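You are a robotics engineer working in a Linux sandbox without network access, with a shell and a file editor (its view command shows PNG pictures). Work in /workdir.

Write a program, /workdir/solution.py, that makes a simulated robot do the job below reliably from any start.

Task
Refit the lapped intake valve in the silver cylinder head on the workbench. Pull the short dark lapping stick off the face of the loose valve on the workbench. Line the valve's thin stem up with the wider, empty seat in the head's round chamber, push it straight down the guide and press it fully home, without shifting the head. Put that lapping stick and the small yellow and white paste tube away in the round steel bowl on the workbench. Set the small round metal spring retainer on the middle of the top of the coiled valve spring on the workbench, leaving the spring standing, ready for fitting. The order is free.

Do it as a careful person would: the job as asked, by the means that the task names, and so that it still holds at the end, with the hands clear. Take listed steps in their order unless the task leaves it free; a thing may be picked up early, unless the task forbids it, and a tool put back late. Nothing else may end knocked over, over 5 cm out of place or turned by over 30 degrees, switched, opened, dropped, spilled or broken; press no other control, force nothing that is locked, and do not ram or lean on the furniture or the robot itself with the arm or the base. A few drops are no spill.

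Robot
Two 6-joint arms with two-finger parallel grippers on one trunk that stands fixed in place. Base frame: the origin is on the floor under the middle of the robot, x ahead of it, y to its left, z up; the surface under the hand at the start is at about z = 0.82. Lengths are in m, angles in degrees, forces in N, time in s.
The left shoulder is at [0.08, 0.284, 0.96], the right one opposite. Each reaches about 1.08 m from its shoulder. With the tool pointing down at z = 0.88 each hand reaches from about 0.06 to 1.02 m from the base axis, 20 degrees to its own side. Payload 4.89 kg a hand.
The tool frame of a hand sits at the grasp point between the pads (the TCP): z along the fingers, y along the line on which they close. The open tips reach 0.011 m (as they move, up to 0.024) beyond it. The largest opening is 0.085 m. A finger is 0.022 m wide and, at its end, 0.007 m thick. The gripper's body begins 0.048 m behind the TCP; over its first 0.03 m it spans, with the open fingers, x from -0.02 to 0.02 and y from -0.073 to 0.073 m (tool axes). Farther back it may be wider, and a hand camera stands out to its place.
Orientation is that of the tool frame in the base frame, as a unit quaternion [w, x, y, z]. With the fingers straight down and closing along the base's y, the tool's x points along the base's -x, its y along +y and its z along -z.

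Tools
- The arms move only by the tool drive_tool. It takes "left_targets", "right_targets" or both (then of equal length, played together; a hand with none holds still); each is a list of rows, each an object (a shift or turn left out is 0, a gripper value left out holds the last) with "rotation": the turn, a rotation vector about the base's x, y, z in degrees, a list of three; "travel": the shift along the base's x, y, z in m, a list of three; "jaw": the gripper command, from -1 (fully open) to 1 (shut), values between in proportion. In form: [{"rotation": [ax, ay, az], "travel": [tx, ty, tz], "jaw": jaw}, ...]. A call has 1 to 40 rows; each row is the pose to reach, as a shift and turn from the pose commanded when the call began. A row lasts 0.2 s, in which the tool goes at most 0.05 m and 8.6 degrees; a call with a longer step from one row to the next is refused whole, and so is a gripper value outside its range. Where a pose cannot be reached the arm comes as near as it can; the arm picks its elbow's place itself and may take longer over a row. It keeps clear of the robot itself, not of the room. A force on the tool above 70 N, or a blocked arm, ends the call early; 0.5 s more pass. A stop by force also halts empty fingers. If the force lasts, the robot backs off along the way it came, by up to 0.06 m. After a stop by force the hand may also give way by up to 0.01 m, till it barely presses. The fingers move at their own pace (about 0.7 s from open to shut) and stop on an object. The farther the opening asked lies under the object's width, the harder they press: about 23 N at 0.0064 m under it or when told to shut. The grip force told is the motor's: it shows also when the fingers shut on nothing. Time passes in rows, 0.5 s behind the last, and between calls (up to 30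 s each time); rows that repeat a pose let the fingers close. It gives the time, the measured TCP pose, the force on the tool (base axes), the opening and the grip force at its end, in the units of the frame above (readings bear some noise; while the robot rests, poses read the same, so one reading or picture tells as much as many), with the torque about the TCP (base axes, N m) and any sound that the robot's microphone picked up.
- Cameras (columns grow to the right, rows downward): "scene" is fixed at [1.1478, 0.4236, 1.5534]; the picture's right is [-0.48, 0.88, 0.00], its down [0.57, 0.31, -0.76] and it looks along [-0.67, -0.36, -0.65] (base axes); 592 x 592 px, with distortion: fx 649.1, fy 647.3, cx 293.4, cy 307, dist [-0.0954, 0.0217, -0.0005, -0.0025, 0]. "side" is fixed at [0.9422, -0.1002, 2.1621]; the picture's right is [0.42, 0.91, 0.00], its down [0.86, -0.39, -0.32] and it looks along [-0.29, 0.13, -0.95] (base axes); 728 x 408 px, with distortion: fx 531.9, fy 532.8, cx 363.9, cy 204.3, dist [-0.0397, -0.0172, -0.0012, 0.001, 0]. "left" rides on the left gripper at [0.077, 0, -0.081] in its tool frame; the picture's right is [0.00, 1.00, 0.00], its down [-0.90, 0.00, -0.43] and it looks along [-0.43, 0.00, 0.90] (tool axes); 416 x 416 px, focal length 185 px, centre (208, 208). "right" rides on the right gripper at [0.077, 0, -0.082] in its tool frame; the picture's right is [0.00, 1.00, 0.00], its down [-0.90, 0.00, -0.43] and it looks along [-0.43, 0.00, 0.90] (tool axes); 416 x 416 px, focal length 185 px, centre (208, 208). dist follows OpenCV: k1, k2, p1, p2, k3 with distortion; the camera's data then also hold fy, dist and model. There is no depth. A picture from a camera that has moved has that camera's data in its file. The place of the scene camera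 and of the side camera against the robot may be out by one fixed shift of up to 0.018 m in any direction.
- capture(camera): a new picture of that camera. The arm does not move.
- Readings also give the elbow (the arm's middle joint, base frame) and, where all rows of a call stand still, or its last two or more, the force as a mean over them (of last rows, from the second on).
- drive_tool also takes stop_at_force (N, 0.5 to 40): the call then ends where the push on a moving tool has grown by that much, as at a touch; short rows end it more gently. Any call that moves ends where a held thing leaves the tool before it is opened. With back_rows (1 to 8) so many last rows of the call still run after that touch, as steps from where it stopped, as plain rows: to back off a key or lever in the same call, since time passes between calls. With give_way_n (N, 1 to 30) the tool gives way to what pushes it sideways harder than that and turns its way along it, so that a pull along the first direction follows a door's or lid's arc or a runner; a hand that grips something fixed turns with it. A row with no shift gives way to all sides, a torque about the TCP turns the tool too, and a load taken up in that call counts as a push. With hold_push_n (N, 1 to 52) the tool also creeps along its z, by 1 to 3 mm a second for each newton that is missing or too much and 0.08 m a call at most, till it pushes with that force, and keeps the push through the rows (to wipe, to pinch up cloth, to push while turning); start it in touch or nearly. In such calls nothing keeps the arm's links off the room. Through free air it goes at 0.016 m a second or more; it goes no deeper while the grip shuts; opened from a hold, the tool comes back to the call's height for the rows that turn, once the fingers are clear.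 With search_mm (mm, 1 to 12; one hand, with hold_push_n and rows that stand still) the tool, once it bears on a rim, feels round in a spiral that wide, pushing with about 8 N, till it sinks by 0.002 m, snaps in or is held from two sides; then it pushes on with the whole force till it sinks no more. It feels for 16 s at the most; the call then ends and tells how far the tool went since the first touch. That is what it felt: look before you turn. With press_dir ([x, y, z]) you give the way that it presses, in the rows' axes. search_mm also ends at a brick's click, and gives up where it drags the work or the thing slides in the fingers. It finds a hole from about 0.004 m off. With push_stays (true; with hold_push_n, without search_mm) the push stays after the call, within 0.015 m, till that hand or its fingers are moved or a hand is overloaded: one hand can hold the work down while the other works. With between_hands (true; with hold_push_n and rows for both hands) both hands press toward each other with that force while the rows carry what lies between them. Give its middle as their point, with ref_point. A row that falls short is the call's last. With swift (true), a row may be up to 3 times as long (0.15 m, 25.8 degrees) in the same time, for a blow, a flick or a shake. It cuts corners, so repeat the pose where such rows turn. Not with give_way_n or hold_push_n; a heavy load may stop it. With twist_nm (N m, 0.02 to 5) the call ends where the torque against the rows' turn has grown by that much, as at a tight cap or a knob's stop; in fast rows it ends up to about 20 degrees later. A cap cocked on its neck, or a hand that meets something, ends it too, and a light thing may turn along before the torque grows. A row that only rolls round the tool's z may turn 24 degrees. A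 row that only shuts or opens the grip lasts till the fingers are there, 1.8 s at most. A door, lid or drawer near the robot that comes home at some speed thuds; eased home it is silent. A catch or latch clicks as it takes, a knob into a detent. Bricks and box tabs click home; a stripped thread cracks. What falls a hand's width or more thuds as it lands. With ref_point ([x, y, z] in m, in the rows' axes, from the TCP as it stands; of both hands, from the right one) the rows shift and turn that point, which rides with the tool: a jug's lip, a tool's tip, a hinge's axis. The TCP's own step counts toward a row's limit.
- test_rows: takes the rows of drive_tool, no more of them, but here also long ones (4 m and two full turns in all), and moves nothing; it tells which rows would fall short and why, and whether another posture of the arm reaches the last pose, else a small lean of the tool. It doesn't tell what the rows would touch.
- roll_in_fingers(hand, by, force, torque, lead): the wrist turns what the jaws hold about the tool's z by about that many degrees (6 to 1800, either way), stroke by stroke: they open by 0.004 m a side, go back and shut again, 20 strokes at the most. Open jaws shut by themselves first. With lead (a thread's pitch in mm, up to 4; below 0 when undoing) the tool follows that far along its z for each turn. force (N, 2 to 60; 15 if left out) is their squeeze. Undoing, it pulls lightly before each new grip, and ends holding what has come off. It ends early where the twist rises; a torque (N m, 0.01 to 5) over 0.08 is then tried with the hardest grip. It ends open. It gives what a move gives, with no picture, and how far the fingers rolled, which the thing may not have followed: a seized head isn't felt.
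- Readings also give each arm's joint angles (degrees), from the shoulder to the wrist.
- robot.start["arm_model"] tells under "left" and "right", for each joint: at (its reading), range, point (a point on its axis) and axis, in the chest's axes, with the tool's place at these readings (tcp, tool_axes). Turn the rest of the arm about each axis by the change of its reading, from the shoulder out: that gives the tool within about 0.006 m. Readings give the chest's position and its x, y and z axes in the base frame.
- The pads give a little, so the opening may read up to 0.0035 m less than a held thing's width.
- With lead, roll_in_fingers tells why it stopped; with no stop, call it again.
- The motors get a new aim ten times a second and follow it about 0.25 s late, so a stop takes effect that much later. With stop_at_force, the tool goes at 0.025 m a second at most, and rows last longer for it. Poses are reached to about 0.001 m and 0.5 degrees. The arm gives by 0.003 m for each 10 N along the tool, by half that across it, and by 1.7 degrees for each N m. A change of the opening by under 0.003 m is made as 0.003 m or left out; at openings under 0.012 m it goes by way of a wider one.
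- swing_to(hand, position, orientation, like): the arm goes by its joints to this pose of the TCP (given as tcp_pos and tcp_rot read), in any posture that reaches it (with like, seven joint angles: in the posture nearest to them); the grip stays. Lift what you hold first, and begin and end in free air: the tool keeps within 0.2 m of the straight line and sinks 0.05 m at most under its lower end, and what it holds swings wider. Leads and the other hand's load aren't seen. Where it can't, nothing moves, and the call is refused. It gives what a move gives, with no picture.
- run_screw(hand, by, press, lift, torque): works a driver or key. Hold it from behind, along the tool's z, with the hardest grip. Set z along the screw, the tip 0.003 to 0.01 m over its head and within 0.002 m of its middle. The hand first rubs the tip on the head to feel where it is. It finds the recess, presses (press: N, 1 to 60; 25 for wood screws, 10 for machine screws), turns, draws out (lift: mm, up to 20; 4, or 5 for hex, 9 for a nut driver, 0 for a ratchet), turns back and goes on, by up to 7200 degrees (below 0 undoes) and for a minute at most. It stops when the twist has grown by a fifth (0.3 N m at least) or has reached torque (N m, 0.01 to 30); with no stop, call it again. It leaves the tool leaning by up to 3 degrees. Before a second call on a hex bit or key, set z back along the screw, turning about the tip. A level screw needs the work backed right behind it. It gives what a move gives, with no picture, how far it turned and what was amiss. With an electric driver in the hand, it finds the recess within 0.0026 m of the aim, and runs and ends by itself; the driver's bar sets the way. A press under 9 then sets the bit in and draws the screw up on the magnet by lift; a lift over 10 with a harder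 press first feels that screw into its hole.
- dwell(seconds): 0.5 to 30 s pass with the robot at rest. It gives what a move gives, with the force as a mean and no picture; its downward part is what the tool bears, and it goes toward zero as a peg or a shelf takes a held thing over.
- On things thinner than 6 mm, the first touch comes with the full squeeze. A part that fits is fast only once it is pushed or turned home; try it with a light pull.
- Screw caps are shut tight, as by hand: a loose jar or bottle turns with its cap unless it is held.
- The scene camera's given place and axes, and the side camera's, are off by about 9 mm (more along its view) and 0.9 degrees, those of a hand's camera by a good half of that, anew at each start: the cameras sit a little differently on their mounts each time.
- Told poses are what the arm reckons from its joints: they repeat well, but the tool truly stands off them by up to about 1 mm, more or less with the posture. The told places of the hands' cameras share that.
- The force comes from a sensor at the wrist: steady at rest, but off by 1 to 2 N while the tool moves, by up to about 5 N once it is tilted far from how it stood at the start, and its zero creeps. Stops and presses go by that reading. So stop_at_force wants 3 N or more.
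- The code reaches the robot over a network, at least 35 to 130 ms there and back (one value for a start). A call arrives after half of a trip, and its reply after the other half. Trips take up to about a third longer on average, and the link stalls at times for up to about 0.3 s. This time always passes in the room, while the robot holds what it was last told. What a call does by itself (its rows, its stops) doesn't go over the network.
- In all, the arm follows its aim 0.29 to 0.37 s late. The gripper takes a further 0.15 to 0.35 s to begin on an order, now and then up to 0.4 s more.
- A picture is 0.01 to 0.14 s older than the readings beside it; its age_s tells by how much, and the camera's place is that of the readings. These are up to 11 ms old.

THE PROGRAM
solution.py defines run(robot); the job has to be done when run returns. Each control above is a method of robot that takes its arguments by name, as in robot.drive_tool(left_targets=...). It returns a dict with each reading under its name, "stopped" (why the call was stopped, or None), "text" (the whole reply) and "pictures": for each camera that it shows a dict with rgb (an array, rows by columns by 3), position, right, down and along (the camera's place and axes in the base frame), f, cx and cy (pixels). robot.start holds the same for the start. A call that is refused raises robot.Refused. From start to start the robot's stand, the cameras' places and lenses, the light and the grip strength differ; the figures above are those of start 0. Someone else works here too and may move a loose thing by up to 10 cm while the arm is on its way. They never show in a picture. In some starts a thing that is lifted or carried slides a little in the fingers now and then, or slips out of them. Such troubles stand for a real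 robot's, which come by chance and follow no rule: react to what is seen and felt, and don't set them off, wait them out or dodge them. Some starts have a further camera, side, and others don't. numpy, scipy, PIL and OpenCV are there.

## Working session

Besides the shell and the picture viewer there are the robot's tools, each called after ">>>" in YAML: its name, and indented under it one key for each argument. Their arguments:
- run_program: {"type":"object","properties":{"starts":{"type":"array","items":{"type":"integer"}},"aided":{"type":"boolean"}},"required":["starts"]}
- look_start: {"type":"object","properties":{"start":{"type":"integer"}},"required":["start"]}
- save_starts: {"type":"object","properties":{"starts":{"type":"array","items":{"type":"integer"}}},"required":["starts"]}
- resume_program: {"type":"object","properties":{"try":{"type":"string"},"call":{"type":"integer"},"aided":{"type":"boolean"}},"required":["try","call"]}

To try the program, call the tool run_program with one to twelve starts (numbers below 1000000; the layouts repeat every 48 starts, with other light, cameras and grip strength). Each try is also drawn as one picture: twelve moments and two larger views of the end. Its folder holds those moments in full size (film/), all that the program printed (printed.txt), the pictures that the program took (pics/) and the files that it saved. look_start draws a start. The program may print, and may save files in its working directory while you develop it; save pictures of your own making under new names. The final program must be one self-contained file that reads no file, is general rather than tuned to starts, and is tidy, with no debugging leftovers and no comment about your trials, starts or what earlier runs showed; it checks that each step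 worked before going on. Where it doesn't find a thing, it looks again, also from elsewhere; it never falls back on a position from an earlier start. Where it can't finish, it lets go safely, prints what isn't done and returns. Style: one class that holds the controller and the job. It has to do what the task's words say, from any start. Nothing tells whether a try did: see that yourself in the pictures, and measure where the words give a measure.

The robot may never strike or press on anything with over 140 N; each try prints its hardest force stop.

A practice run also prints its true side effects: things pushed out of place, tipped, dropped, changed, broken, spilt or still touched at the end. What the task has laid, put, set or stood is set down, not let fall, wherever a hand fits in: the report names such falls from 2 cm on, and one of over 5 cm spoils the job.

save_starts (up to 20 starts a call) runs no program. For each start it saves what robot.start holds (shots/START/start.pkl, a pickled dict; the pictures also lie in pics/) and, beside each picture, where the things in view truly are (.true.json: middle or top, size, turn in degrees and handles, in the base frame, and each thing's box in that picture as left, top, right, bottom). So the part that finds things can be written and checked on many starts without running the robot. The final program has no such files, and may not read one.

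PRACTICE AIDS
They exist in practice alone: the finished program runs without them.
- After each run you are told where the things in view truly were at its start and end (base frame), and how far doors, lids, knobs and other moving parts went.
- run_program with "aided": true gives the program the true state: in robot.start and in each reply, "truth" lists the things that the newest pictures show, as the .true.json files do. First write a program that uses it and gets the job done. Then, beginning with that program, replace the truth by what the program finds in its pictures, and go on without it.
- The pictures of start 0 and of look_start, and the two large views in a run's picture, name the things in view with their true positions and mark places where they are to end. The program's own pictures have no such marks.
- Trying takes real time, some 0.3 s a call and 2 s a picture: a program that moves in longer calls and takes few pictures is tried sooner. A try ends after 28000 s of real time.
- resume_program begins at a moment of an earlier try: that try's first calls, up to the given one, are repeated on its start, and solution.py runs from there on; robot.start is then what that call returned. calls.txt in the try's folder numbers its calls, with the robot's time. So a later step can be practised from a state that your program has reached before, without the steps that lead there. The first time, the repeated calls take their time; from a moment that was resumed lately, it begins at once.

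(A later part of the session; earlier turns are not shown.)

```bash
cd /workdir && cat dev/build.sh && cat dev/main.py
```

```text
#!/bin/sh
# usage: build.sh [final | extra.py]
cd /workdir
if [ "$1" = final ]; then cat dev/main.py dev/job.py > solution.py; else cat dev/main.py dev/job.py dev/wrap.py $1 > solution.py; fi
python3 -m py_compile solution.py && wc -l solution.py
"""Refit the lapped intake valve, put its tools away and set the retainer on the spring.

Things are found by matching their outlines in the pictures of the two hand cameras. The left hand
holds the valve by its stem while the right pulls the stick off. The right hand then takes the
valve by its rim, has the stem's place measured by the left camera, and pushes it down the guide.
Lengths are in m unless they are said to be in mm. A pose is a 4 x 4 matrix.
"""
import itertools

import cv2
import numpy as np
from scipy.optimize import least_squares
from scipy.spatial.transform import Rotation

MM, DEG = 0.001, np.pi / 180
X, Y, Z = np.eye(3)
TABLE = 0.82
SIDES = {'left': 1, 'right': -1}
DOWNWARD = np.diag([-1.0, 1.0, -1.0])
FULL_OPENING = 0.085
CAMERA = np.array([0.077, 0, -0.081])
JOINTS = [0, 1, 3, 4, 5, 6]
YAWS = np.array([0, 30, -30, 60, -60, 90, -90, 120, -120, 150, -150, 180]) * DEG
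MAP_MIDDLE, MAP_HALF, MAP_CELL = (0.6, 0), 0.7, 0.005
TRIES = 12


# ---------------------------------------------------------------- geometry

def unit(v):
    return v / (np.linalg.norm(v, axis=-1, keepdims=True) + 1e-12)


def dot(a, b):
    return (a * b).sum(-1, keepdims=True)


def turn(vector):
    return Rotation.from_rotvec(vector).as_matrix()


def turn_between(start, end):
    return Rotation.from_matrix(end[:3, :3] @ start[:3, :3].T).as_rotvec()


def pose_of(position, rotation=np.eye(3)):
    return np.block([[rotation, np.reshape(position, (3, 1))], [np.zeros(3), 1]])


def pose_along(position, x, z):
    """The pose with this x axis and with its z axis as near to z as can be."""
    x = unit(x)
    z = unit(z - x * (z @ x))
    return pose_of(position, np.array([x, np.cross(z, x), z]).T)


def upright(position, yaw=0.0, lean=(0, 0, 0)):
    """A tool pose with the fingers down, turned about the vertical and then leant."""
    return pose_of(position, turn(lean) @ turn(Z * yaw) @ DOWNWARD)


def yaw_and_lean(pose):
    axis = np.cross(-Z, pose[:3, 2])
    lean = unit(axis) * np.arctan2(np.linalg.norm(axis), -pose[2, 2])
    level = turn(-lean) @ pose[:3, :3] @ DOWNWARD
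    return np.arctan2(level[1, 0], level[0, 0]), lean


def shift(x=0.0, y=0.0, z=0.0):
    return pose_of((x, y, z))


def spin(axis, degrees):
    return pose_of((0, 0, 0), turn(axis * degrees * DEG))


def inverse(pose):
    return np.linalg.inv(pose)


def at(pose):
    return pose[:3, 3]


def moved(pose, points):
    return np.asarray(points) @ pose[:3, :3].T + at(pose)


def apart(a, b):
    """The distance between two poses as seen from above."""
    return np.linalg.norm(a[:2, 3] - b[:2, 3])


def finger_reach(opening):
    """How far the finger tips stand out beyond the TCP."""
    return np.sqrt(0.057 ** 2 - (opening / 2 - 0.005) ** 2) - 0.033


def hand_points(opening):
    """Points on the outside of a hand, in its tool frame: fingers, links, body, wrist and camera."""
    half, tips = opening / 2, finger_reach(opening)
    slices = [(0, 0.011, half + 0.007, tips), (0, 0.011, half + 0.013, -0.005), (0, 0.018, half + 0.034, -0.03),
              (0, 0.02, 0.055 + half / 2, -0.05), (0, 0.038, 0.05, -0.085), (0, 0.045, 0.045, -0.14),
              (0, 0.06, 0.06, -0.22), (CAMERA[0], 0.024, 0.022, -0.07), (CAMERA[0], 0.024, 0.022, -0.11)]
    return np.array([(x + i * dx, j * dy, z) for x, dx, dy, z in slices
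                     for i in (-1, 1) for j in (-1, -0.5, 0, 0.5, 1)])


# ---------------------------------------------------------------- the parts
# An outline is a table of edge pieces, written in mm. Each lies on a circle (middle, axis, radius),
# at the place where the edge's outward normal makes a given angle with the axis in the picture.
# Its last three numbers tell whether the inside is lighter, greyer and yellower than the outside.

DARK, LIGHT, STEEL, GREY, YELLOW = (-1, 0, 0), (1, 0, 0), (0.3, 0.7, 0), (0, 1, 0), (0, 0, 1)


def arc(middle, axis, radius, tone, angles):
    return [[*np.multiply(middle, MM), *unit(np.array(axis, float)), radius * MM, angle * DEG, *tone]
            for angle in angles]


def ring(middle, radius, tone, count, axis=Z):
    return arc(middle, axis, radius, tone, np.arange(count) * 360 / count)


def rod(start, end, radius, tone, count):
    """Both flanks of a round part that lies along x; the radius may be a pair, for a taper."""
    radii = np.linspace(*np.broadcast_to(radius, 2), count)
    return [piece for x, r in zip(np.linspace(start, end, count), radii)
            for piece in arc((x, 0, 0), X, r, tone, (90, -90))]


def border(corners, tone, step):
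    """Straight edges from corner to corner, with the inside on their left as seen from above."""
    pieces = []
    for a, b in itertools.pairwise(np.array(corners, float)):
        count = round(np.linalg.norm(b - a) / step)
        for t in (np.arange(count) + 0.5) / count:
            pieces += arc((*(a + (b - a) * t), 0), (*(b - a), 0), 0, tone, [90])
    return pieces


# The valve's frame has its origin in the face and x along the stem; the stick shares it.
# The head's frame has its origin in the deck, above the guide of the empty seat.
STEM = rod(20, 65, 2.3, STEEL, 10) + 2 * arc((68, 0, 0), X, 2, STEEL, [0])
STEM_END = rod(41, 65, 2.3, GREY, 7) + 2 * arc((68, 0, 0), X, 2.2, GREY, (-30, 0, 30))
FACE = ring((0, 0, 0), 12.5, GREY, 24, X)
VALVE = (rod(20, 65, 2, GREY, 8) + 2 * arc((68, 0, 0), X, 1.5, GREY, (-30, 0, 30)) + rod(7, 12, 1.7, GREY, 2)
         + arc((17, 0, 0), X, 1, LIGHT, (150, 180, 210))
         + arc((0.5, 0, 0), X, 12.3, DARK, np.outer((8, 15, 30, 60, 90, 120, 150, 165), (1, -1)).ravel()))
SHAFT = (rod(-7, -13, (6, 4.8), DARK, 3) + rod(-19, -47, 4.1, DARK, 5) + rod(-19, -47, 2, GREY, 4)
         + arc((-52.3, 0, 0), X, 3, STEEL, (-30, 0, 30)) + rod(-55, -65, 4.8, GREY, 3) + rod(-55, -64, 3.2, LIGHT, 2)
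         + arc((-69, 0, 0), X, 3, GREY, (150, 180, 210)))
CUP = arc((-1, 0, 0), X, 8.8, DARK, (-90, -45, -15, -5, 5, 15, 45, 90))
TUBES = [border([(21, 11), (-28.5, 19), (-28.5, -19), (21, -11)], tone, 5)
         + border([(0, 14), (-19, 17), (-19, -17), (0, -14), (0, 14)], YELLOW, 5)
         + rod(28, 33, 7.3, tone, 2) + arc((35, 0, 0), X, 7.3, tone, (-20, 0, 20)) for tone in (LIGHT, DARK)]
DECK = (ring((3.2, -13.6, 0), 27, DARK, 24)
        + border([(-48.1, -60), (-48.1, 29), (-63.5, 29), (-63.5, -60), (-48.1, -60)], DARK, 8)
        + [piece for x, y in ((-31.9, -40.6), (-29.9, 19.4), (32.1, -40.6), (29.1, 19.4))
           for piece in ring((x, y, 0), 4.4, DARK, 12)])
SPRING_TOP = ring((0, 0, 0), 7.2, DARK, 20) + ring((0, 0, 0), 10.4, (0.4, -0.2, 0), 20)
SPRING_SIDE = ([piece for z in range(-33, -3, 4) for piece in arc((0, 0, z), Z, 10.4, DARK, (90, -90))]
               + arc((0, 0, -35), Z, 10.4, DARK, (120, 150, 180, 210, 240)) + ring((0, 0, 0), 7.2, DARK, 12))
RETAINERS = [ring((0, 0, 0), 10.7, tone, 20) + ring((0, 0, 4), 2.6, DARK, 10) for tone in (LIGHT, GREY, DARK)]

OUTLINES = {
    'head': [DECK], 'bowl': [ring((0, 0, -3), 74, GREY, 60)], 'tube': TUBES, 'spring': [SPRING_TOP, SPRING_SIDE],
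    'retainer': RETAINERS, 'valve and stick': [VALVE + SHAFT], 'stick': [SHAFT + CUP],
    'valve': [VALVE + arc((0.5, 0, 0), X, 12.3, DARK, (172, 177, 183, 188))],
}
# How each lies at rest: the height of its origin in mm, and the slope of its x axis (None if round).
RESTS = {'head': (90, 0), 'bowl': (60, None), 'tube': (10, 0), 'spring': (36, None), 'retainer': (2, None),
         'valve and stick': (12.4, 5), 'stick': (9, 3), 'valve': (12.3, -9)}
# For a close look from above: the height of the TCP over the bench in mm, and the score that is sure.
LOOKS = {'head': (190, 0.75), 'bowl': (160, 0.48), 'tube': (110, 0.62), 'spring': (90, 0.7), 'retainer': (85, 0.75),
         'valve and stick': (135, 0.64), 'stick': (105, 0.55), 'valve': (105, 0.6)}
LIKELY = 0.65
# How each is taken, in mm: where along x, how far above that the TCP is, the opening before,
# and the least and the greatest width of a good grip.
GRASPS = {'tube': (6, 16, 52, 17, 42), 'retainer': (0, 24.8, 32, 9, 23), 'stick': (-34, 17, 24, 6, 13),
          'valve and stick': (28, 14, 24, 3, 7), 'valve': (28, 14, 22, 3, 7)}
# The room that the bulky things take up, in mm: from and to in x, from and to in y, and their height.
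BULKS = {'head': (-88, 65, -96, 79, 90), 'tube': (-29, 35, -19, 19, 0), 'spring': (-11, 11, -11, 11, 38)}
DECK_MIDDLE, DECK_HALF = (-0.015, -0.015), 0.054
PITCHES = (0, 15, -15, 30, -30, 45, -45)
TIP = np.array([0.068, 0, 0])
GUIDE_DEPTH, SEAT_DEPTH = 0.033, 0.009
SEATED = ring((0, 0, -9), 12.5, LIGHT, 24)

# Tool poses in the valve's frame: on the stem, on the stick, and round the rim.
ON_STEM = shift(0.028, 0, 0.014) @ spin(X, 180)
ON_STICK = spin(X, -90) @ shift(-0.038, 0, 0.016) @ spin(X, 180)
ON_RIM = pose_along((-0.0175, 0, 0), Z, X)


def trace(outline, positions, rotations, eye):
    """Edge points and their outward normals for several poses of an outline, as seen from eye."""
    middle = positions[:, None] + outline[:, :3] @ rotations.transpose(0, 2, 1)
    axis = outline[:, 3:6] @ rotations.transpose(0, 2, 1)
    sight = unit(middle - eye)
    across = unit(np.cross(sight, axis) + 1e-9)
    normal = np.cos(outline[:, 7:8]) * np.cross(across, sight) + np.sin(outline[:, 7:8]) * across
    return middle + outline[:, 6:7] * unit(normal - axis * dot(axis, normal)), normal


def middle_of(name, pose):
    points = np.array(OUTLINES[name][0])[:, :3]
    return moved(pose, (points.min(0) + points.max(0)) / 2 * (name != 'head'))


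# ---------------------------------------------------------------- pictures
# A view is a picture with its camera's pose. Its colours are scaled so that the bench is white.
# 'free' marks the pixels that the hand does not hide.

def blur(image, sigma):
    return cv2.GaussianBlur(image, (0, 0), sigma)


def sample(image, pixels, mode=cv2.INTER_LINEAR):
    return cv2.remap(image, pixels.astype(np.float32), None, mode)


def project(view, points):
    local = (points - at(view['pose'])) @ view['pose'][:3, :3]
    return local[..., :2] / np.maximum(local[..., 2:], MM) * view['f'] + view['centre']


def on_level(view, pixels, z=TABLE):
    eye = at(view['pose'])
    rays = np.insert((pixels - view['centre']) / view['f'], 2, 1, -1) @ view['pose'][:3, :3].T
    return eye + rays * (z - eye[2]) / rays[..., 2:]


def level_grid(middle, half, step, z):
    offsets = np.arange(-half, half + step / 2, step)
    x, y = np.meshgrid(middle[0] + offsets, middle[1] + offsets, indexing='ij')
    return np.dstack([x, y, np.full_like(x, z)])


def tones(image):
    """Lightness, greyness and yellowness."""
    light = image.mean(2)
    red, green, blue = (image / (light[..., None] + 0.15)).transpose(2, 0, 1)
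    return light, blue - red, green - blue


def slopes_of(plane):
    return np.dstack([cv2.Sobel(plane, -1, 1, 0), cv2.Sobel(plane, -1, 0, 1)])


def edge_maps(image, sigma):
    """The slopes of the three tones, evened out so that any clear edge gives about 1."""
    light, grey, yellow = tones(blur(image, sigma))
    maps = []
    for tone, faint in ((light, 0.1 * (blur(light, 4 * sigma) + 0.2)), (grey, 0.05), (yellow, 0.08)):
        slope = slopes_of(tone) * (sigma / 3)
        maps.append(slope / np.sqrt(2 * blur((slope ** 2).sum(2), 2.5 * sigma) + faint ** 2)[..., None])
    return maps


def doubled(image):
    return cv2.resize(image, None, fx=2, fy=2, interpolation=cv2.INTER_CUBIC)


def make_view(picture, opening, wood):
    axes = Rotation.from_matrix(np.array([picture[key] for key in ('right', 'down', 'along')]).T).as_matrix()
    image = (picture['rgb'] / wood).astype(np.float32)
    rows, columns = np.indices(image.shape[:2])
    aside = np.maximum(np.abs(columns - picture['cx']) - opening * 750 - 25, 0)
    return {'pose': pose_of(picture['position'], axes), 'f': picture['f'], 'image': image,
            'centre': np.array([picture['cx'], picture['cy']]) - 0.5,
            'free': (rows < picture['cy'] + 22 + aside / 2).astype(np.float32),
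            'edges': edge_maps(doubled(image), 1.4), 'signed': True}


def changes(view, earlier, z):
    """A view with only those edges, of either sign, that an earlier view of the level z does not have."""
    back = project(earlier, on_level(view, np.indices(view['free'].shape).T, z))
    now, before = (slopes_of(np.log(blur(doubled(image.mean(2)), 1.2).clip(0) + 0.15))
                   for image in (view['image'], sample(earlier['image'], back, cv2.INTER_CUBIC)))
    slack = 0.15 + 0.35 * cv2.dilate(np.linalg.norm(before, axis=2), np.ones((3, 3)))
    strength = (2.5 * (np.linalg.norm(now - before, axis=2) - slack)).clip(0, 1)
    return dict(view, edges=[unit(now - before) * strength[..., None]], signed=False,
                free=view['free'] * sample(earlier['free'], back))


def remounted(view, mount):
    return dict(view, pose=view['pose'] @ pose_of(mount[:3], turn(mount[3:])))


def between_fingers(view):
    return dict(view, free=np.ones_like(view['free']))


def match(view, outline, positions, rotations):
    """How well the picture bears out an outline in each of several poses: about 1 at best."""
    points, normals = trace(outline, positions, rotations, at(view['pose']))
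    pixels = project(view, points)
    inward = unit(pixels - project(view, points + normals * 1e-4))
    support = sum(dot(sample(slopes, 2 * pixels + 0.5), inward)[..., 0] * weights
                  for slopes, weights in zip(view['edges'], outline[:, 8:].T) if weights.any())
    support = support if view['signed'] else support ** 2
    return (support * sample(view['free'], pixels)).sum(1) / np.abs(outline[:, 8:]).sum()


def fit(sights, pose, spread):
    """The pose near the given one that best explains pairs of a view and an outline, and its score.

    The spread tells how far the pose may be off: along its own axes in mm, about them in degrees.
    """
    sights = [(view, np.array(outline)) for view, outline in sights]
    random = np.random.default_rng(0)
    scale = np.multiply(spread, [MM] * 3 + [DEG] * 3)
    best, width = np.zeros(6), np.eye(6)
    for count in [1500] + [200] * 14:
        tries = best + random.normal(size=(count, 6)) @ width * (scale > 0)
        tries[0] = best
        positions = moved(pose, (tries * scale)[:, :3])
        rotations = pose[:3, :3] @ turn((tries * scale)[:, 3:])
        scores = np.mean([match(view, outline, positions, rotations) for view, outline in sights], 0)
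        order = np.argsort(0.003 * (tries ** 2).sum(1) - scores)[:16]
        best, rest = tries[order[0]], tries[order] - tries[order[0]]
        width = np.linalg.cholesky(0.8 * rest.T @ rest / len(rest) + 0.15 * width.T @ width).T
    return pose_of(positions[order[0]], rotations[order[0]]), scores[order[0]]


def scan(view, outline, z, middle, half, turns):
    """The few likeliest level poses of an outline at height z, within a square about middle."""
    outline = np.array(outline)
    step = max(1.2 * MM, (view['pose'][2, 3] - z) / view['f'])
    edge = int(np.max(np.linalg.norm(outline[:, :2], axis=1) + outline[:, 6]) / step) + 2
    grid = level_grid(middle, half + edge * step, step, z)
    pixels = project(view, grid)
    free = cv2.erode(sample(view['free'], pixels), np.ones((7, 7)))
    planes = [slopes[..., k] * free for slopes in edge_maps(sample(view['image'], pixels, cv2.INTER_CUBIC), 1.0)
              for k in (1, 0)]
    size = len(grid) - 2 * edge
    angles = np.arange(turns) * 360 * DEG / turns
    scores = np.zeros((turns, size, size), np.float32)
    shapes = trace(outline, np.zeros((turns, 3)), turn(angles[:, None] * Z), 100 * Z)
    for score, points, normals in zip(scores, *shapes):
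        weights = -(outline[:, 8:, None] * normals[:, None, :2]).reshape(-1, 6).astype(np.float32)
        for piece, k in np.argwhere(np.abs(weights) > 0.1):
            i, j = np.round(points[piece, :2] / step).astype(int) + edge
            score += weights[piece, k] * planes[k][i:i + size, j:j + size]
    best = scores.max(0)
    peaks = np.argwhere((best == cv2.dilate(best, np.ones((13, 13)))) & (best > 0))
    return [pose_of(grid[i + edge, j + edge], turn(Z * angles[scores[:, i, j].argmax()]))
            for i, j in sorted(peaks, key=lambda cell: -best[tuple(cell)])[:4]]


def spot(view, name, middle, half, surface=TABLE):
    """Poses in which a thing may lie on a level surface, with their scores, the best first."""
    height, slope = RESTS[name]
    found = []
    for outline in OUTLINES[name]:
        for pose in scan(view, outline, surface + height * MM, middle, half, 1 if slope is None else 72):
            loose = 9 if outline is SPRING_SIDE else 3
            found.append(fit([(view, outline)], pose @ spin(Y, -(slope or 0)),
                             (loose, loose, 0, 0, 0, 0 if slope is None else 3)))
    return sorted(found, key=lambda sighting: -sighting[1])


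def spot_all(view, name):
    return spot(view, name, at(view['pose']) + 0.02 * X, 0.17)


def likely(name, sightings):
    """The few poses among the sightings of a thing that are worth a closer look, the best first."""
    return [pose for pose, score in sorted(sightings, key=lambda sighting: -sighting[1])[:3]
            if score > LIKELY * LOOKS[name][1]]


def spot_on_head(view, name, head):
    """The likeliest pose and its score, in a view of changes, for a thing on the deck or leaning out of the port."""
    outline = np.array(rod(12, 65, 2.3, LIGHT, 12) + FACE if name == 'valve' else OUTLINES[name][0])
    outline[:, 8:] = LIGHT
    height, slope = RESTS[name]
    deck = moved(head, level_grid(DECK_MIDDLE, DECK_HALF, 3 * MM, 0).reshape(-1, 3))
    port = moved(head, level_grid((0, 0), 0.015, 3 * MM, 0).reshape(-1, 3))
    found = []
    for dip in (-(slope or 0), 25, 40, 55, 70) if name == 'valve' else (-(slope or 0),):
        poses = []
        for yaw in range(0, 360, 10):
            tilt = spin(Z, yaw) @ spin(Y, dip)
            positions = port - moved(tilt, TIP) if dip > 20 else deck - middle_of(name, tilt)
            positions[:, 2] = head[2, 3] + max(height * MM, -moved(tilt, TIP)[2] - GUIDE_DEPTH)
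            scores = match(view, outline, positions, tilt[None, :3, :3])
            poses.append((scores.max(), shift(*positions[scores.argmax()]) @ tilt))
        found.append(fit([(view, outline)], max(poses, key=lambda pose: pose[0])[1], (2, 2, 1, 0, 4, 3)))
    return max(found, key=lambda sighting: sighting[1])


def grain_matches(first, second, middle, search):
    """Where patches of the bench's grain lie in two views: (pixel, pixel, sharpness) for each."""
    grid, grain, usable = level_grid(middle, 0.16, MM, TABLE), [], True
    for view in (first, second):
        pixels = project(view, grid)
        flat = np.log(sample(view['image'].mean(2), pixels, cv2.INTER_CUBIC).clip(0) + 0.08)
        grain.append(blur(flat, 1) - blur(flat, 5))
        usable &= cv2.erode(sample(view['free'], pixels), np.ones((41, 41))) > 0.99
    size, wide = 16, 16 + search
    for i, j in itertools.product(range(wide, len(grid) - wide, size), repeat=2):
        if not usable[i, j]:
            continue
        scores = cv2.matchTemplate(grain[1][i - wide:i + wide + 1, j - wide:j + wide + 1],
                                   grain[0][i - size:i + size + 1, j - size:j + size + 1], cv2.TM_CCOEFF_NORMED)
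        peak = np.array(np.unravel_index(scores.argmax(), scores.shape))
        if scores.max() < 0.75 or np.abs(peak - search).max() == search:
            continue
        s = scores[peak[0] - 1:peak[0] + 2, peak[1] - 1:peak[1] + 2]
        mixed = (s[0, 2] + s[2, 0] - s[0, 0] - s[2, 2]) / 4
        bend = np.array([[2 * s[1, 1] - s[0, 1] - s[2, 1], mixed], [mixed, 2 * s[1, 1] - s[1, 0] - s[1, 2]]])
        if np.linalg.eigvalsh(bend)[0] > 0.01:
            offset = peak - search + np.linalg.solve(bend, [s[2, 1] - s[0, 1], s[1, 2] - s[1, 0]]) / 2
            yield (project(first, grid[i, j]), project(second, grid[i, j] + [*offset * MM, 0]),
                   np.linalg.cholesky(bend * 10))


def find_mount(views, middle):
    """The shift and turn of a camera on its mount that make its views of the bench agree."""
    def misfit(mount):
        gaps = [(on_level(remounted(a, mount), in_a) - on_level(remounted(b, mount), in_b))[:, None, :2] @ sharpness
                for a, b, in_a, in_b, sharpness in pairs]
        return np.r_[np.concatenate(gaps).ravel() / (0.3 * MM), mount / 0.01]

    mount = np.zeros(6)
    for search, loss in ((24, 'soft_l1'), (5, 'cauchy'), (2, 'cauchy')):
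        pairs = []
        for a, b in itertools.combinations(views, 2):
            if matches := list(grain_matches(remounted(a, mount), remounted(b, mount), middle, search)):
                pairs.append((a, b, *map(np.array, zip(*matches))))
        mount = least_squares(misfit, mount, loss=loss, x_scale=MM).x
    return mount
```

```bash
cd /workdir && sed -n 1,480p dev/job.py
```

```text
# ---------------------------------------------------------------- the robot at work

class ValveRefit:
    """The controller and the job. What goes wrong raises RuntimeError, and the step is tried anew."""

    def __init__(self, robot):
        self.robot, self.state = robot, robot.start
        self.arms, self.chest = robot.start['arm_model'], np.array(robot.start['chest position'])
        self.wood, self.mounts = {}, {}
        self.cells = level_grid(MAP_MIDDLE, MAP_HALF, MAP_CELL, TABLE)
        self.clutter = np.full(self.cells.shape[:2], 0.5)
        self.view, self.earlier_views = None, {}
        self.places, self.sightings, self.doubted = {}, {}, {}
        self.loads, self.grips, self.tried = {}, {}, []
        self.stuck_together = True

    # ------------------------------------------------------------ arms

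    def tool(self, hand):
        turned = Rotation.from_quat(np.roll(self.state[hand + '_tcp_rot'], -1))
        return pose_of(self.state[hand + '_tcp_pos'], turned.as_matrix())

    def width(self, hand):
        return self.state[hand + '_width']

    def holder(self, name):
        return next((hand for hand, load in self.loads.items() if load == name), None)

    def carried(self, hand):
        return self.tool(hand) @ self.grips[hand]

    def call(self, control, **arguments):
        """Work a control, make sure that both hands still have their loads, and tell why it stopped."""
        try:
            self.state = getattr(self.robot, control)(**arguments)
        except self.robot.Refused as refusal:
            raise RuntimeError(f'a move was refused: {refusal}') from refusal
        if 'pop' in self.state['text']:
            self.note_parting()
        stopped = self.state['stopped'] or ''
        for hand, name in self.loads.items():
            if self.width(hand) < 2.5 * MM or f'({hand} hand): the held thing left' in stopped:
                self.places[self.loads.pop(hand)] = self.carried(hand)
                raise RuntimeError(f'the {name} slipped out of the {hand} hand')
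        return stopped

    def note_parting(self):
        self.stuck_together = False
        self.loads = {hand: 'valve' if name == 'valve and stick' else name for hand, name in self.loads.items()}

    def joints_for(self, hand, pose, joints, spare):
        """Joint angles near the given ones that reach a pose with some degrees to spare; else None."""
        arm, joints = self.arms[hand], np.array(joints, float)
        for _ in range(12):
            link, axes, pivots = pose_of(self.chest), [], []
            for i in JOINTS:
                axis, pivot = np.array(arm['axis'][i]), pose_of(arm['point'][i])
                axes.append(link[:3, :3] @ axis)
                pivots.append(at(link @ pivot))
                link = link @ pivot @ spin(axis, joints[i] - arm['at'][i]) @ inverse(pivot)
            tool = link @ pose_of(arm['tcp'], np.transpose(arm['tool_axes']))
            error = np.r_[at(pose) - at(tool), 0.3 * turn_between(tool, pose)]
            if np.linalg.norm(error) < 0.5 * MM:
                low, high = np.array(arm['range'])[JOINTS].T
                margin = min(*(joints[JOINTS] - low) / (1, 1, 5, 1, 1, 1), *high - joints[JOINTS])
                return joints if margin > spare and np.min(pivots[:-1], 0)[2] > TABLE + 0.08 else None
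            slopes = np.c_[np.cross(axes, at(tool) - np.array(pivots)), 0.3 * np.array(axes)]
            step = np.linalg.solve(slopes @ slopes.T + 1e-5 * np.eye(6), slopes @ error)
            joints[JOINTS] += step.clip(-0.4, 0.4) / DEG
        return None

    def can_follow(self, hand, poses, spare=0.5):
        joints = self.state[hand + '_joint angles']
        return (all((joints := self.joints_for(hand, pose, joints, 0.5)) is not None for pose in poses)
                and self.joints_for(hand, poses[-1], joints, spare) is not None)

    def route(self, hand, goal, pace=0.04, spare=0.5):
        """A pose for each row on the straight way to a goal, turning whichever way the wrist can."""
        start = self.tool(hand)
        (yaw, lean), (last_yaw, last_lean) = yaw_and_lean(start), yaw_and_lean(goal)
        way, short = at(goal) - at(start), (last_yaw - yaw + np.pi) % (2 * np.pi) - np.pi
        for sweep in (short, short - np.copysign(2 * np.pi, short)):
            count = int(max(np.linalg.norm(way) / pace, np.linalg.norm([sweep, *(last_lean - lean)]) / (7 * DEG))) + 1
            poses = [upright(at(start) + way * t, yaw + sweep * t, lean + (last_lean - lean) * t)
                     for t in np.arange(1, count + 1) / count]
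            if self.can_follow(hand, poses, spare):
                return poses
        return None

    def reaches(self, hand, pose):
        return self.route(hand, pose, spare=4) is not None

    def follow(self, hand, poses, opening=None, guard=None):
        """Drive through poses. With a guard, in N, stop at a touch and tell whether there was one."""
        if poses is None:
            raise RuntimeError(f'a place is out of the {hand} hand\'s reach')
        jaw = {} if opening is None else {'jaw': 1 - 2 * float(opening) / FULL_OPENING}
        options = {'stop_at_force': guard} if guard else {}
        start = self.tool(hand)
        for first in range(0, len(poses), 22):
            part = poses[first:first + 22]
            rows = [{'travel': (at(pose) - at(start)).tolist(), 'rotation': (turn_between(start, pose) / DEG).tolist(),
                     **jaw} for pose in part]
            if stopped := self.call('drive_tool', **{hand + '_targets': rows}, **options):
                if 'row 1 ' in stopped and 'the held thing left' in stopped:
                    return self.follow(hand, poses[first:], opening, guard)
                if guard:
                    return True
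                raise RuntimeError(stopped)
            start = part[-1]
        if np.linalg.norm(at(start) - at(self.tool(hand))) > 0.008:
            raise RuntimeError(f'the {hand} hand fell short of its goal')
        return False

    def move(self, hand, goal, opening=None, pace=0.025, guard=None):
        return self.follow(hand, self.route(hand, goal, pace), opening, guard)

    def rise(self, hand, height):
        self.move(hand, shift(z=height) @ self.tool(hand), pace=0.015)

    def back_off(self, hand, distance):
        self.move(hand, self.tool(hand) @ shift(z=-distance))

    def set_jaws(self, hand, opening):
        self.call('drive_tool', **{hand + '_targets': [{'jaw': 1 - 2 * float(opening) / FULL_OPENING}]})
        return self.width(hand)

    # ------------------------------------------------------------ keeping clear of things

    def note_clutter(self, view):
        """Mark on the map where a view shows something other than bare wood."""
        pixels = project(view, self.cells)
        light, grey, yellow = tones(sample(blur(view['image'], 1.5), pixels))
        near = np.linalg.norm(self.cells[..., :2] - at(view['pose'])[:2], axis=2) < 0.22
        seen = near & (light > 0.4) & (sample(view['free'], pixels) > 0.99)
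        foreign = (np.abs(grey) > 0.13) | (np.abs(yellow) > 0.14)
        self.clutter += 0.25 * seen * (foreign - self.clutter)

    def relief(self):
        """The height of what stands on each cell of the map. Unknown things count as 0.05 m high."""
        unknown = 0.05 * cv2.morphologyEx(np.uint8(self.clutter > 0.55), cv2.MORPH_OPEN, np.ones((5, 5)))
        known = np.zeros_like(unknown)
        for name in self.places.keys() & {'bowl', *BULKS}:
            x, y = moved(inverse(self.places[name]), self.cells).transpose(2, 0, 1)[:2] / MM
            if name == 'bowl':
                outside = np.hypot(x, y) - 77
                height = np.interp(np.hypot(x, y), (47, 69), (0, 60))
            else:
                *box, height = BULKS[name]
                outside = np.max([box[0] - x, x - box[1], box[2] - y, y - box[3]], 0)
            unknown[outside < 15] = 0
            known = np.maximum(known, (outside < 4) * height * MM)
        return np.maximum(known, cv2.dilate(unknown, np.ones((3, 3))))

    def depths(self):
        """How far each cell of the map lies inside the ground plan of things; below 0 where it is free."""
        taken = np.uint8(self.relief() > 0)
        inside, outside = (cv2.distanceTransform(mask, cv2.DIST_L2, 5) for mask in (taken, 1 - taken))
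        return (inside - outside) * MAP_CELL

    def cells_under(self, points):
        index = np.round((points - self.cells[0, 0])[..., :2] / MAP_CELL).astype(int).clip(0, len(self.cells) - 1)
        return index[..., 0], index[..., 1]

    def gaps(self, hand, poses, opening=None, floor=-1.0):
        """How far the hand and its load are above things in each pose; the bare bench counts as floor."""
        points = hand_points(self.width(hand) if opening is None else opening)
        if hand in self.loads:
            outline = np.array(OUTLINES[self.loads[hand]][0])
            rims = [outline[:, :3] + outline[:, 6:7] * np.cross(outline[:, 3:6], side) for side in (Y, -Y, Z, -Z)]
            points = np.vstack([points, moved(self.grips[hand], np.vstack(rims))])
        points = np.array([moved(pose, points) for pose in poses])
        heights = self.relief()[self.cells_under(points)]
        return (points[..., 2] - TABLE - np.where(heights > 0, heights, floor)).min(1)

    def leeways(self, poses, opening):
        """The room that an empty hand has on its way into each pose, where things may overhang a little."""
        points = np.vstack([hand_points(opening) - back * Z for back in np.arange(5) * 0.015])
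        points = np.array([moved(pose, points) for pose in poses])
        cells, z = self.cells_under(points), points[..., 2] - TABLE
        beside = 0.4 * (0.05 - z).clip(0) - self.depths()[cells]
        return np.maximum(beside, np.where(beside < 0, z - self.relief()[cells], 0)).min(1)

    def best(self, hand, poses, room):
        """The index of the first pose within reach that has enough room or, if none has, of the roomiest."""
        for index in np.argsort(-np.round(room, 3).clip(max=4 * MM), kind='stable'):
            if self.reaches(hand, poses[index]):
                return index
        raise RuntimeError(f'a place is out of the {hand} hand\'s reach')

    def choose(self, hand, poses, opening=None):
        return poses[self.best(hand, poses, self.gaps(hand, poses, opening))]

    def overhung(self, point):
        """Whether the bowl or the head stands close by a point on the bench."""
        near = np.linalg.norm(self.cells[..., :2] - point[:2], axis=2) < 0.015
        return self.relief()[near].max(initial=0) > 0.055

    def open_ground(self, near, room):
        """The nearest point on the bench with this much room round it."""
        points = self.cells[self.depths() < -room]
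        return points[np.linalg.norm(points - near, axis=1).argmin()]

    def free_spots(self, near):
        """Points on the bench that both hands reach: the roomy ones first, and of those the nearest."""
        points, room = self.cells[::4, ::4].reshape(-1, 3), -self.depths()[::4, ::4].ravel()
        cost = np.linalg.norm(points - near, axis=1) - 5 * room.clip(max=0.11)
        for name, place in ({name: poses[0] for name, poses in self.sightings.items() if poses} | self.places).items():
            cost += np.linalg.norm(points - middle_of(name, place), axis=1) < 0.08
        shared = (np.abs(points[:, 0] - 0.5) < 0.11) & (np.abs(points[:, 1]) < 0.3)
        return points[shared][np.argsort(cost[shared])]

    def way_out(self, point, ways):
        """Of several level directions, the one that leads from a point to the most open ground."""
        paths = point + ways[:, None] * np.linspace(0, 0.1, 11)[:, None]
        return ways[self.depths()[self.cells_under(paths)].sum(1).argmin()]

    def crossing(self, hand, goal):
        """Poses that lead clear of things from above the hand to above a goal.

        A load goes slowly and low, and rather round tall things than over them.
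        A hand that cannot cross leaning crosses upright.
        """
        loaded, start = hand in self.loads, self.tool(hand)
        if direct := self.route(hand, goal, 0.015 if loaded else 0.04):
            aside = np.outer(np.sin(np.linspace(0, np.pi, len(direct) + 1)), np.cross(Z, at(goal) - at(start)))
            for way in ([start, *direct], [upright(at(pose), yaw_and_lean(pose)[0]) for pose in [start, *direct]]):
                plans = []
                for bulge in (0, 0.15, -0.15, 0.3, -0.3, 0.45, -0.45) if list(self.loads) == [hand] else (0,):
                    poses = np.array(way)
                    poses[:, :3, 3] += aside * bulge
                    height = np.max(poses[:, 2, 3] - self.gaps(hand, poses, floor=0.01)) + (0.015 if loaded else 0.03)
                    poses[:, 2, 3] = poses[:, 2, 3].clip(height)
                    plans.append((height + 0.05 * abs(bulge), poses))
                for _, poses in sorted(plans, key=lambda plan: plan[0]):
                    if self.can_follow(hand, poses):
                        return poses
        raise RuntimeError(f'a place is out of the {hand} hand\'s reach')

    def travel(self, hand, goal, opening=None):
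        """Go up, across and down."""
        poses = self.crossing(hand, goal)
        if not np.allclose(poses[0], self.tool(hand), atol=MM):
            self.move(hand, poses[0], pace=0.015 if hand in self.loads else 0.03)
        self.follow(hand, poses[1:], opening)
        if not np.allclose(poses[-1], goal, atol=MM):
            wary = hand in self.loads or self.gaps(hand, [goal])[0] < 0
            if self.move(hand, goal, pace=0.005 if wary else 0.015, guard=4 if wary else None):
                raise RuntimeError(f'something is in the {hand} hand\'s way')

    def park(self, hand):
        home = upright((0.4, 0.5 * SIDES[hand], TABLE + 0.33))
        if hand not in self.loads and apart(self.tool(hand), home) > 0.02:
            self.travel(hand, home)

    # ------------------------------------------------------------ finding things

    def picture(self, hand):
        self.call('dwell', seconds=0.5)
        return self.robot.capture(camera=hand)['pictures'][hand]

    def look(self, hand):
        view = make_view(self.picture(hand), self.width(hand), self.wood[hand])
        self.view = remounted(view, self.mounts[hand])
        return self.view

    def look_down(self, hand, point, height):
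        """A view from above a point, or from as near as can be, with the TCP at this height over the bench."""
        self.park('right' if hand == 'left' else 'left')
        eye = np.array([*point[:2], TABLE + height - CAMERA[2]])
        outward = unit((point - self.arms[hand]['point'][0]) * (1, 1, 0))
        poses = [upright(eye - outward * short, yaw, np.cross(outward, Z) * lean * DEG) @ shift(*-CAMERA)
                 for short in (0, 0.05, 0.1, 0.2) for lean in (0, 15, 30) for yaw in YAWS]
        self.travel(hand, self.choose(hand, [pose for pose in poses if abs(pose[2, 0]) < 0.15]))
        self.note_clutter(self.look(hand))
        return self.view

    def calibrate(self, hand):
        """Learn the colour of the bench, and how the hand's camera sits on its mount."""
        pictures = []
        for x, y, yaw in ((0.45, 0.25, 100), (0.45, 0.25, 0), (0.45, 0.25, -100), (0.52, 0.22, 0)):
            self.move(hand, upright((x, y * SIDES[hand], TABLE + 0.16), yaw * DEG), FULL_OPENING, pace=0.04)
            pictures.append(self.picture(hand))
        self.wood[hand] = np.median([picture['rgb'][20:200, 100:316] for picture in pictures], axis=(0, 1, 2))
        views = [make_view(picture, FULL_OPENING, self.wood[hand]) for picture in pictures]
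        self.mounts[hand] = find_mount(views, (0.43, 0.25 * SIDES[hand]))

    def sweep(self, near):
        """Views that cover the bench, the nearest first. Tall things may stand at its far side."""
        points = [np.array([x, y, TABLE]) for x in (0.36, 0.55, 0.74) for y in (0.33, 0.08, -0.08, -0.33)]
        for point in sorted(points, key=lambda p: (p[1] * near[1] < 0, np.linalg.norm(p - near))):
            hand = 'left' if point[1] > 0 else 'right'
            if hand not in self.loads and not (self.loads and abs(point[1]) < 0.2):
                yield self.look_down(hand, point, 0.17 if point[0] < 0.7 else 0.24)

    def hand_for(self, place, favourite):
        """The favourite hand, unless it is empty and the other is free and much nearer to a place."""
        def distance(hand):
            return apart(place, pose_of(self.arms[hand]['point'][0])) - 0.3 * (hand == favourite)

        return favourite if self.loads else min(SIDES, key=distance)

    def guesses(self, name, favourite):
        """Where a thing may be: where it was, round about there, and wherever the bench shows its like."""
        last = self.places.get(name)
        yield from self.sightings.pop(name, [])
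        if last is not None:
            yield last
            yield from likely(name, spot_all(self.look_down(self.hand_for(last, favourite), at(last), 0.22), name))
        for view in self.sweep(self.cells.mean((0, 1)) if last is None else at(last)):
            yield from likely(name, spot_all(view, name))

    def keep_view(self, name):
        self.earlier_views[name] = dict(self.view, pose=inverse(self.places[name]) @ self.view['pose'], edges=None)

    def changes_in(self, name, z):
        """Look at the head or the bowl, and give what has changed at height z since a view of it was kept."""
        self.find(name, 'right')
        earlier = self.earlier_views[name]
        return changes(self.view, dict(earlier, pose=self.places[name] @ earlier['pose']), z)

    def fallen_on_head(self, name):
        """Tell whether a thing that was lost over the head lies on it, and if so note where."""
        head, last = self.places.get('head'), self.places.get(name)
        if name not in GRASPS or last is None or head is None or last[2, 3] < head[2, 3] or apart(last, head) > 0.15:
            return False
        place, score = spot_on_head(self.changes_in('head', head[2, 3]), name, self.places['head'])
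        if score > 0.5:
            self.places[name] = place
        return score > 0.5

    def inspect(self, hand, name, place, surface=TABLE):
        """The exact pose of a thing that is near this place, seen from above; else None.

        The camera stands aside where something may overhang the thing.
        """
        height, sure = LOOKS[name]
        for _ in range(4):
            middle = eye = middle_of(name, place)
            if name in GRASPS and surface == TABLE and self.overhung(middle):
                eye = self.open_ground(middle, 0.06)
            view = self.look_down(hand, eye, height * MM + surface - TABLE)
            place, score = next(iter(spot(view, name, middle, 0.07, surface)), (None, 0))
            if score < LIKELY * sure:
                return None
            if np.linalg.norm((middle_of(name, place) - middle)[:2]) < 0.012:
                return place if score > sure else None
        return None

    def find(self, name, favourite):
        """Note where a thing is, and tell which hand has seen it from close by."""
        for guess in self.guesses(name, favourite):
            hand = self.hand_for(guess, favourite)
            if (place := self.inspect(hand, name, guess)) is not None:
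                self.places[name] = place
                if name in ('head', 'bowl') and name not in self.earlier_views:
                    self.keep_view(name)
                return hand
        raise RuntimeError(f'the {name} was not found')

    def known(self, name):
        if name not in self.places:
            self.find(name, next(iter(self.loads), 'right'))
        return self.places[name]

    def still_there(self, hand, name, leeway):
        """The pose of a thing that the hand is about to meet, seen past the fingers; None if it seems to have moved.

        A place that was doubted, and where the thing has then been found again, is trusted.
        """
        view, place = between_fingers(self.look(hand)), self.places[name]
        pose, score = max((fit([(view, outline)], place, (3, 3, 0, 0, 0, 2)) for outline in OUTLINES[name]),
                          key=lambda sighting: sighting[1])
        if score > LIKELY * LOOKS[name][1] and apart(pose, place) < leeway:
            return pose
        doubted, self.doubted[name] = self.doubted.get(name, place), place
        return place if doubted is not place and apart(doubted, place) < 0.002 else None

    # ------------------------------------------------------------ taking and putting

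    def grip(self, hand, name, place, least, most):
        """Shut the fingers on a thing, which they centre, and note how it sits in them."""
        opening = self.width(hand)
        if not least < self.set_jaws(hand, 0) < most:
            self.set_jaws(hand, opening)
            raise RuntimeError(f'the {hand} hand missed the {name}')
        grip = inverse(self.tool(hand)) @ place
        self.loads[hand], self.grips[hand] = name, shift(y=-middle_of(name, grip)[1]) @ grip
        self.places.pop(name, None)

    def release(self, hand, widen):
        self.places[self.loads.pop(hand)] = self.carried(hand)
        self.set_jaws(hand, self.width(hand) + widen)

    def grasps(self, name):
        """Tool poses for taking a thing properly, the plainest first, all with the finger tips off its support."""
        along, above, opening = np.multiply(GRASPS[name][:3], MM)
        place, slope = self.places[name], RESTS[name][1]
        lowest = place[2, 3] - RESTS[name][0] * MM + (2 if slope else 0.5) * MM
        poses = []
        for pitch, yaw in itertools.product(PITCHES, YAWS + np.pi if slope is None else (0, np.pi)):
            pose = place @ shift(along) @ spin(Z, yaw / DEG) @ spin(Y, pitch) @ shift(z=above) @ spin(X, 180)
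            excess = max(lowest - moved(pose, hand_points(opening))[:, 2].min(), 0) / -pose[2, 2]
            if excess <= max(finger_reach(opening) - above - 2.5 * MM, 0):
                poses.append(pose @ shift(z=-excess))
        return poses

    def pinches(self, name, surface):
        """Ways to get hold of a thing anyhow, as pairs of a tool pose and a width.

        It is pinched across or end to end or, with a width of 0, pressed on with shut fingers.
        """
        place, outline = self.places[name], np.array(OUTLINES[name][0])
        along, breadth = outline[:, 0], 2 * (np.abs(outline[:, 1]) + outline[:, 6])
        middle, length = (along.min() + along.max()) / 2, np.ptp(along)
        holds = [(x, yaw, breadth[np.abs(along - x) < 0.012].max())
                 for x in middle + np.multiply((0, 0.2, -0.2, 0.45, -0.45), length)
                 for yaw in (YAWS if RESTS[name][1] is None else (np.pi, 0))]
        if surface == TABLE:
            presses = [(x, yaw + quarter, 0) for x, yaw, _ in holds for quarter in (0, np.pi / 2)]
            holds += presses + [(middle, yaw * DEG, length) for yaw in (90, -90) if 0 < length < FULL_OPENING - 0.012]
        for pitch, (x, yaw, width) in itertools.product(PITCHES, holds):
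            point = moved(place, x * X)
            pose = (upright(point, np.arctan2(place[1, 0], place[0, 0]) + yaw) @ spin(Y, pitch)
                    @ shift(0.007 * pitch / 45, 0, -finger_reach(width)))
            lowest = min(hand_points(width), key=lambda corner: moved(pose, corner)[2])
            if lowest[2] > 0 and point[2] > surface + RESTS[name][0] * MM / 2:
                yield shift(z=max(surface + MM, point[2] - 0.012) - moved(pose, lowest)[2]) @ pose, width

    def take(self, hand, name, grasp):
        opening, least, most = np.multiply(GRASPS[name][2:], MM)
        place = self.places[name]
        self.travel(hand, grasp @ shift(z=-0.04), opening)
        if self.still_there(hand, name, 0.008) is None:
            raise RuntimeError(f'the {name} has been moved')
        if self.move(hand, grasp, pace=0.004, guard=4):
            if self.tool(hand)[2, 3] > grasp[2, 3] + 0.006:
                self.tried.append(grasp)
                raise RuntimeError(f'the {hand} hand cannot get at the {name}')
            self.back_off(hand, MM)
        if RESTS[name][1]:
            place = pose_along(at(place), place[:3, 0], -grasp[:3, 2])
        self.grip(hand, name, place, least, most)

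    def untried(self, pose):
        return not any(apart(pose, other) < 0.006 and np.linalg.norm(turn_between(pose, other)) < 10 * DEG
                       for other in self.tried)

    def fetch_out(self, hand, name, surface=TABLE):
        """Draw a thing that lies awkwardly into the open. If it was pinched, lay it on a free part of the bench."""
        place = self.places[name]
        poses, widths = zip(*(pinch for pinch in self.pinches(name, surface) if self.untried(pinch[0])))
        openings = np.add(widths, np.sign(widths) * 0.014).clip(max=FULL_OPENING)
        room = np.zeros(len(poses))
        for opening in set(openings):
            room[openings == opening] = self.leeways(np.array(poses)[openings == opening], opening)
        index = self.best(hand, poses, room)
        pinch, opening = poses[index], openings[index]
        self.tried.append(pinch)
        befores = [pinch @ shift(z=-back) for back in (0.04, 0.06, 0.08, 0.1, 0.13)]
        before = self.choose(hand, befores, opening)
        self.travel(hand, before, opening)
        touched = self.move(hand, pinch, pace=0.003, guard=3)
        try:
            if self.tool(hand)[2, 3] > pinch[2, 3] + (0.008 if opening else 0.022):
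                raise RuntimeError(f'the {hand} hand cannot get at the {name}')
            if opening:
                self.back_off(hand, MM * touched)
                self.grip(hand, name, place, 0.003, opening)
        except RuntimeError:
            self.move(hand, before, pace=0.01)
            raise
        would_roll = not opening and RESTS[name][1]
        ways = turn(np.outer((0, np.pi) if would_roll else YAWS, Z)) @ unit(place[:3, 0] * (1, 1, 0))
        way = self.way_out(middle_of(name, place), ways)
        if opening:
            if surface == TABLE:
                self.move(hand, shift(*0.04 * way + 0.004 * Z) @ self.tool(hand), pace=0.004, guard=5)
```

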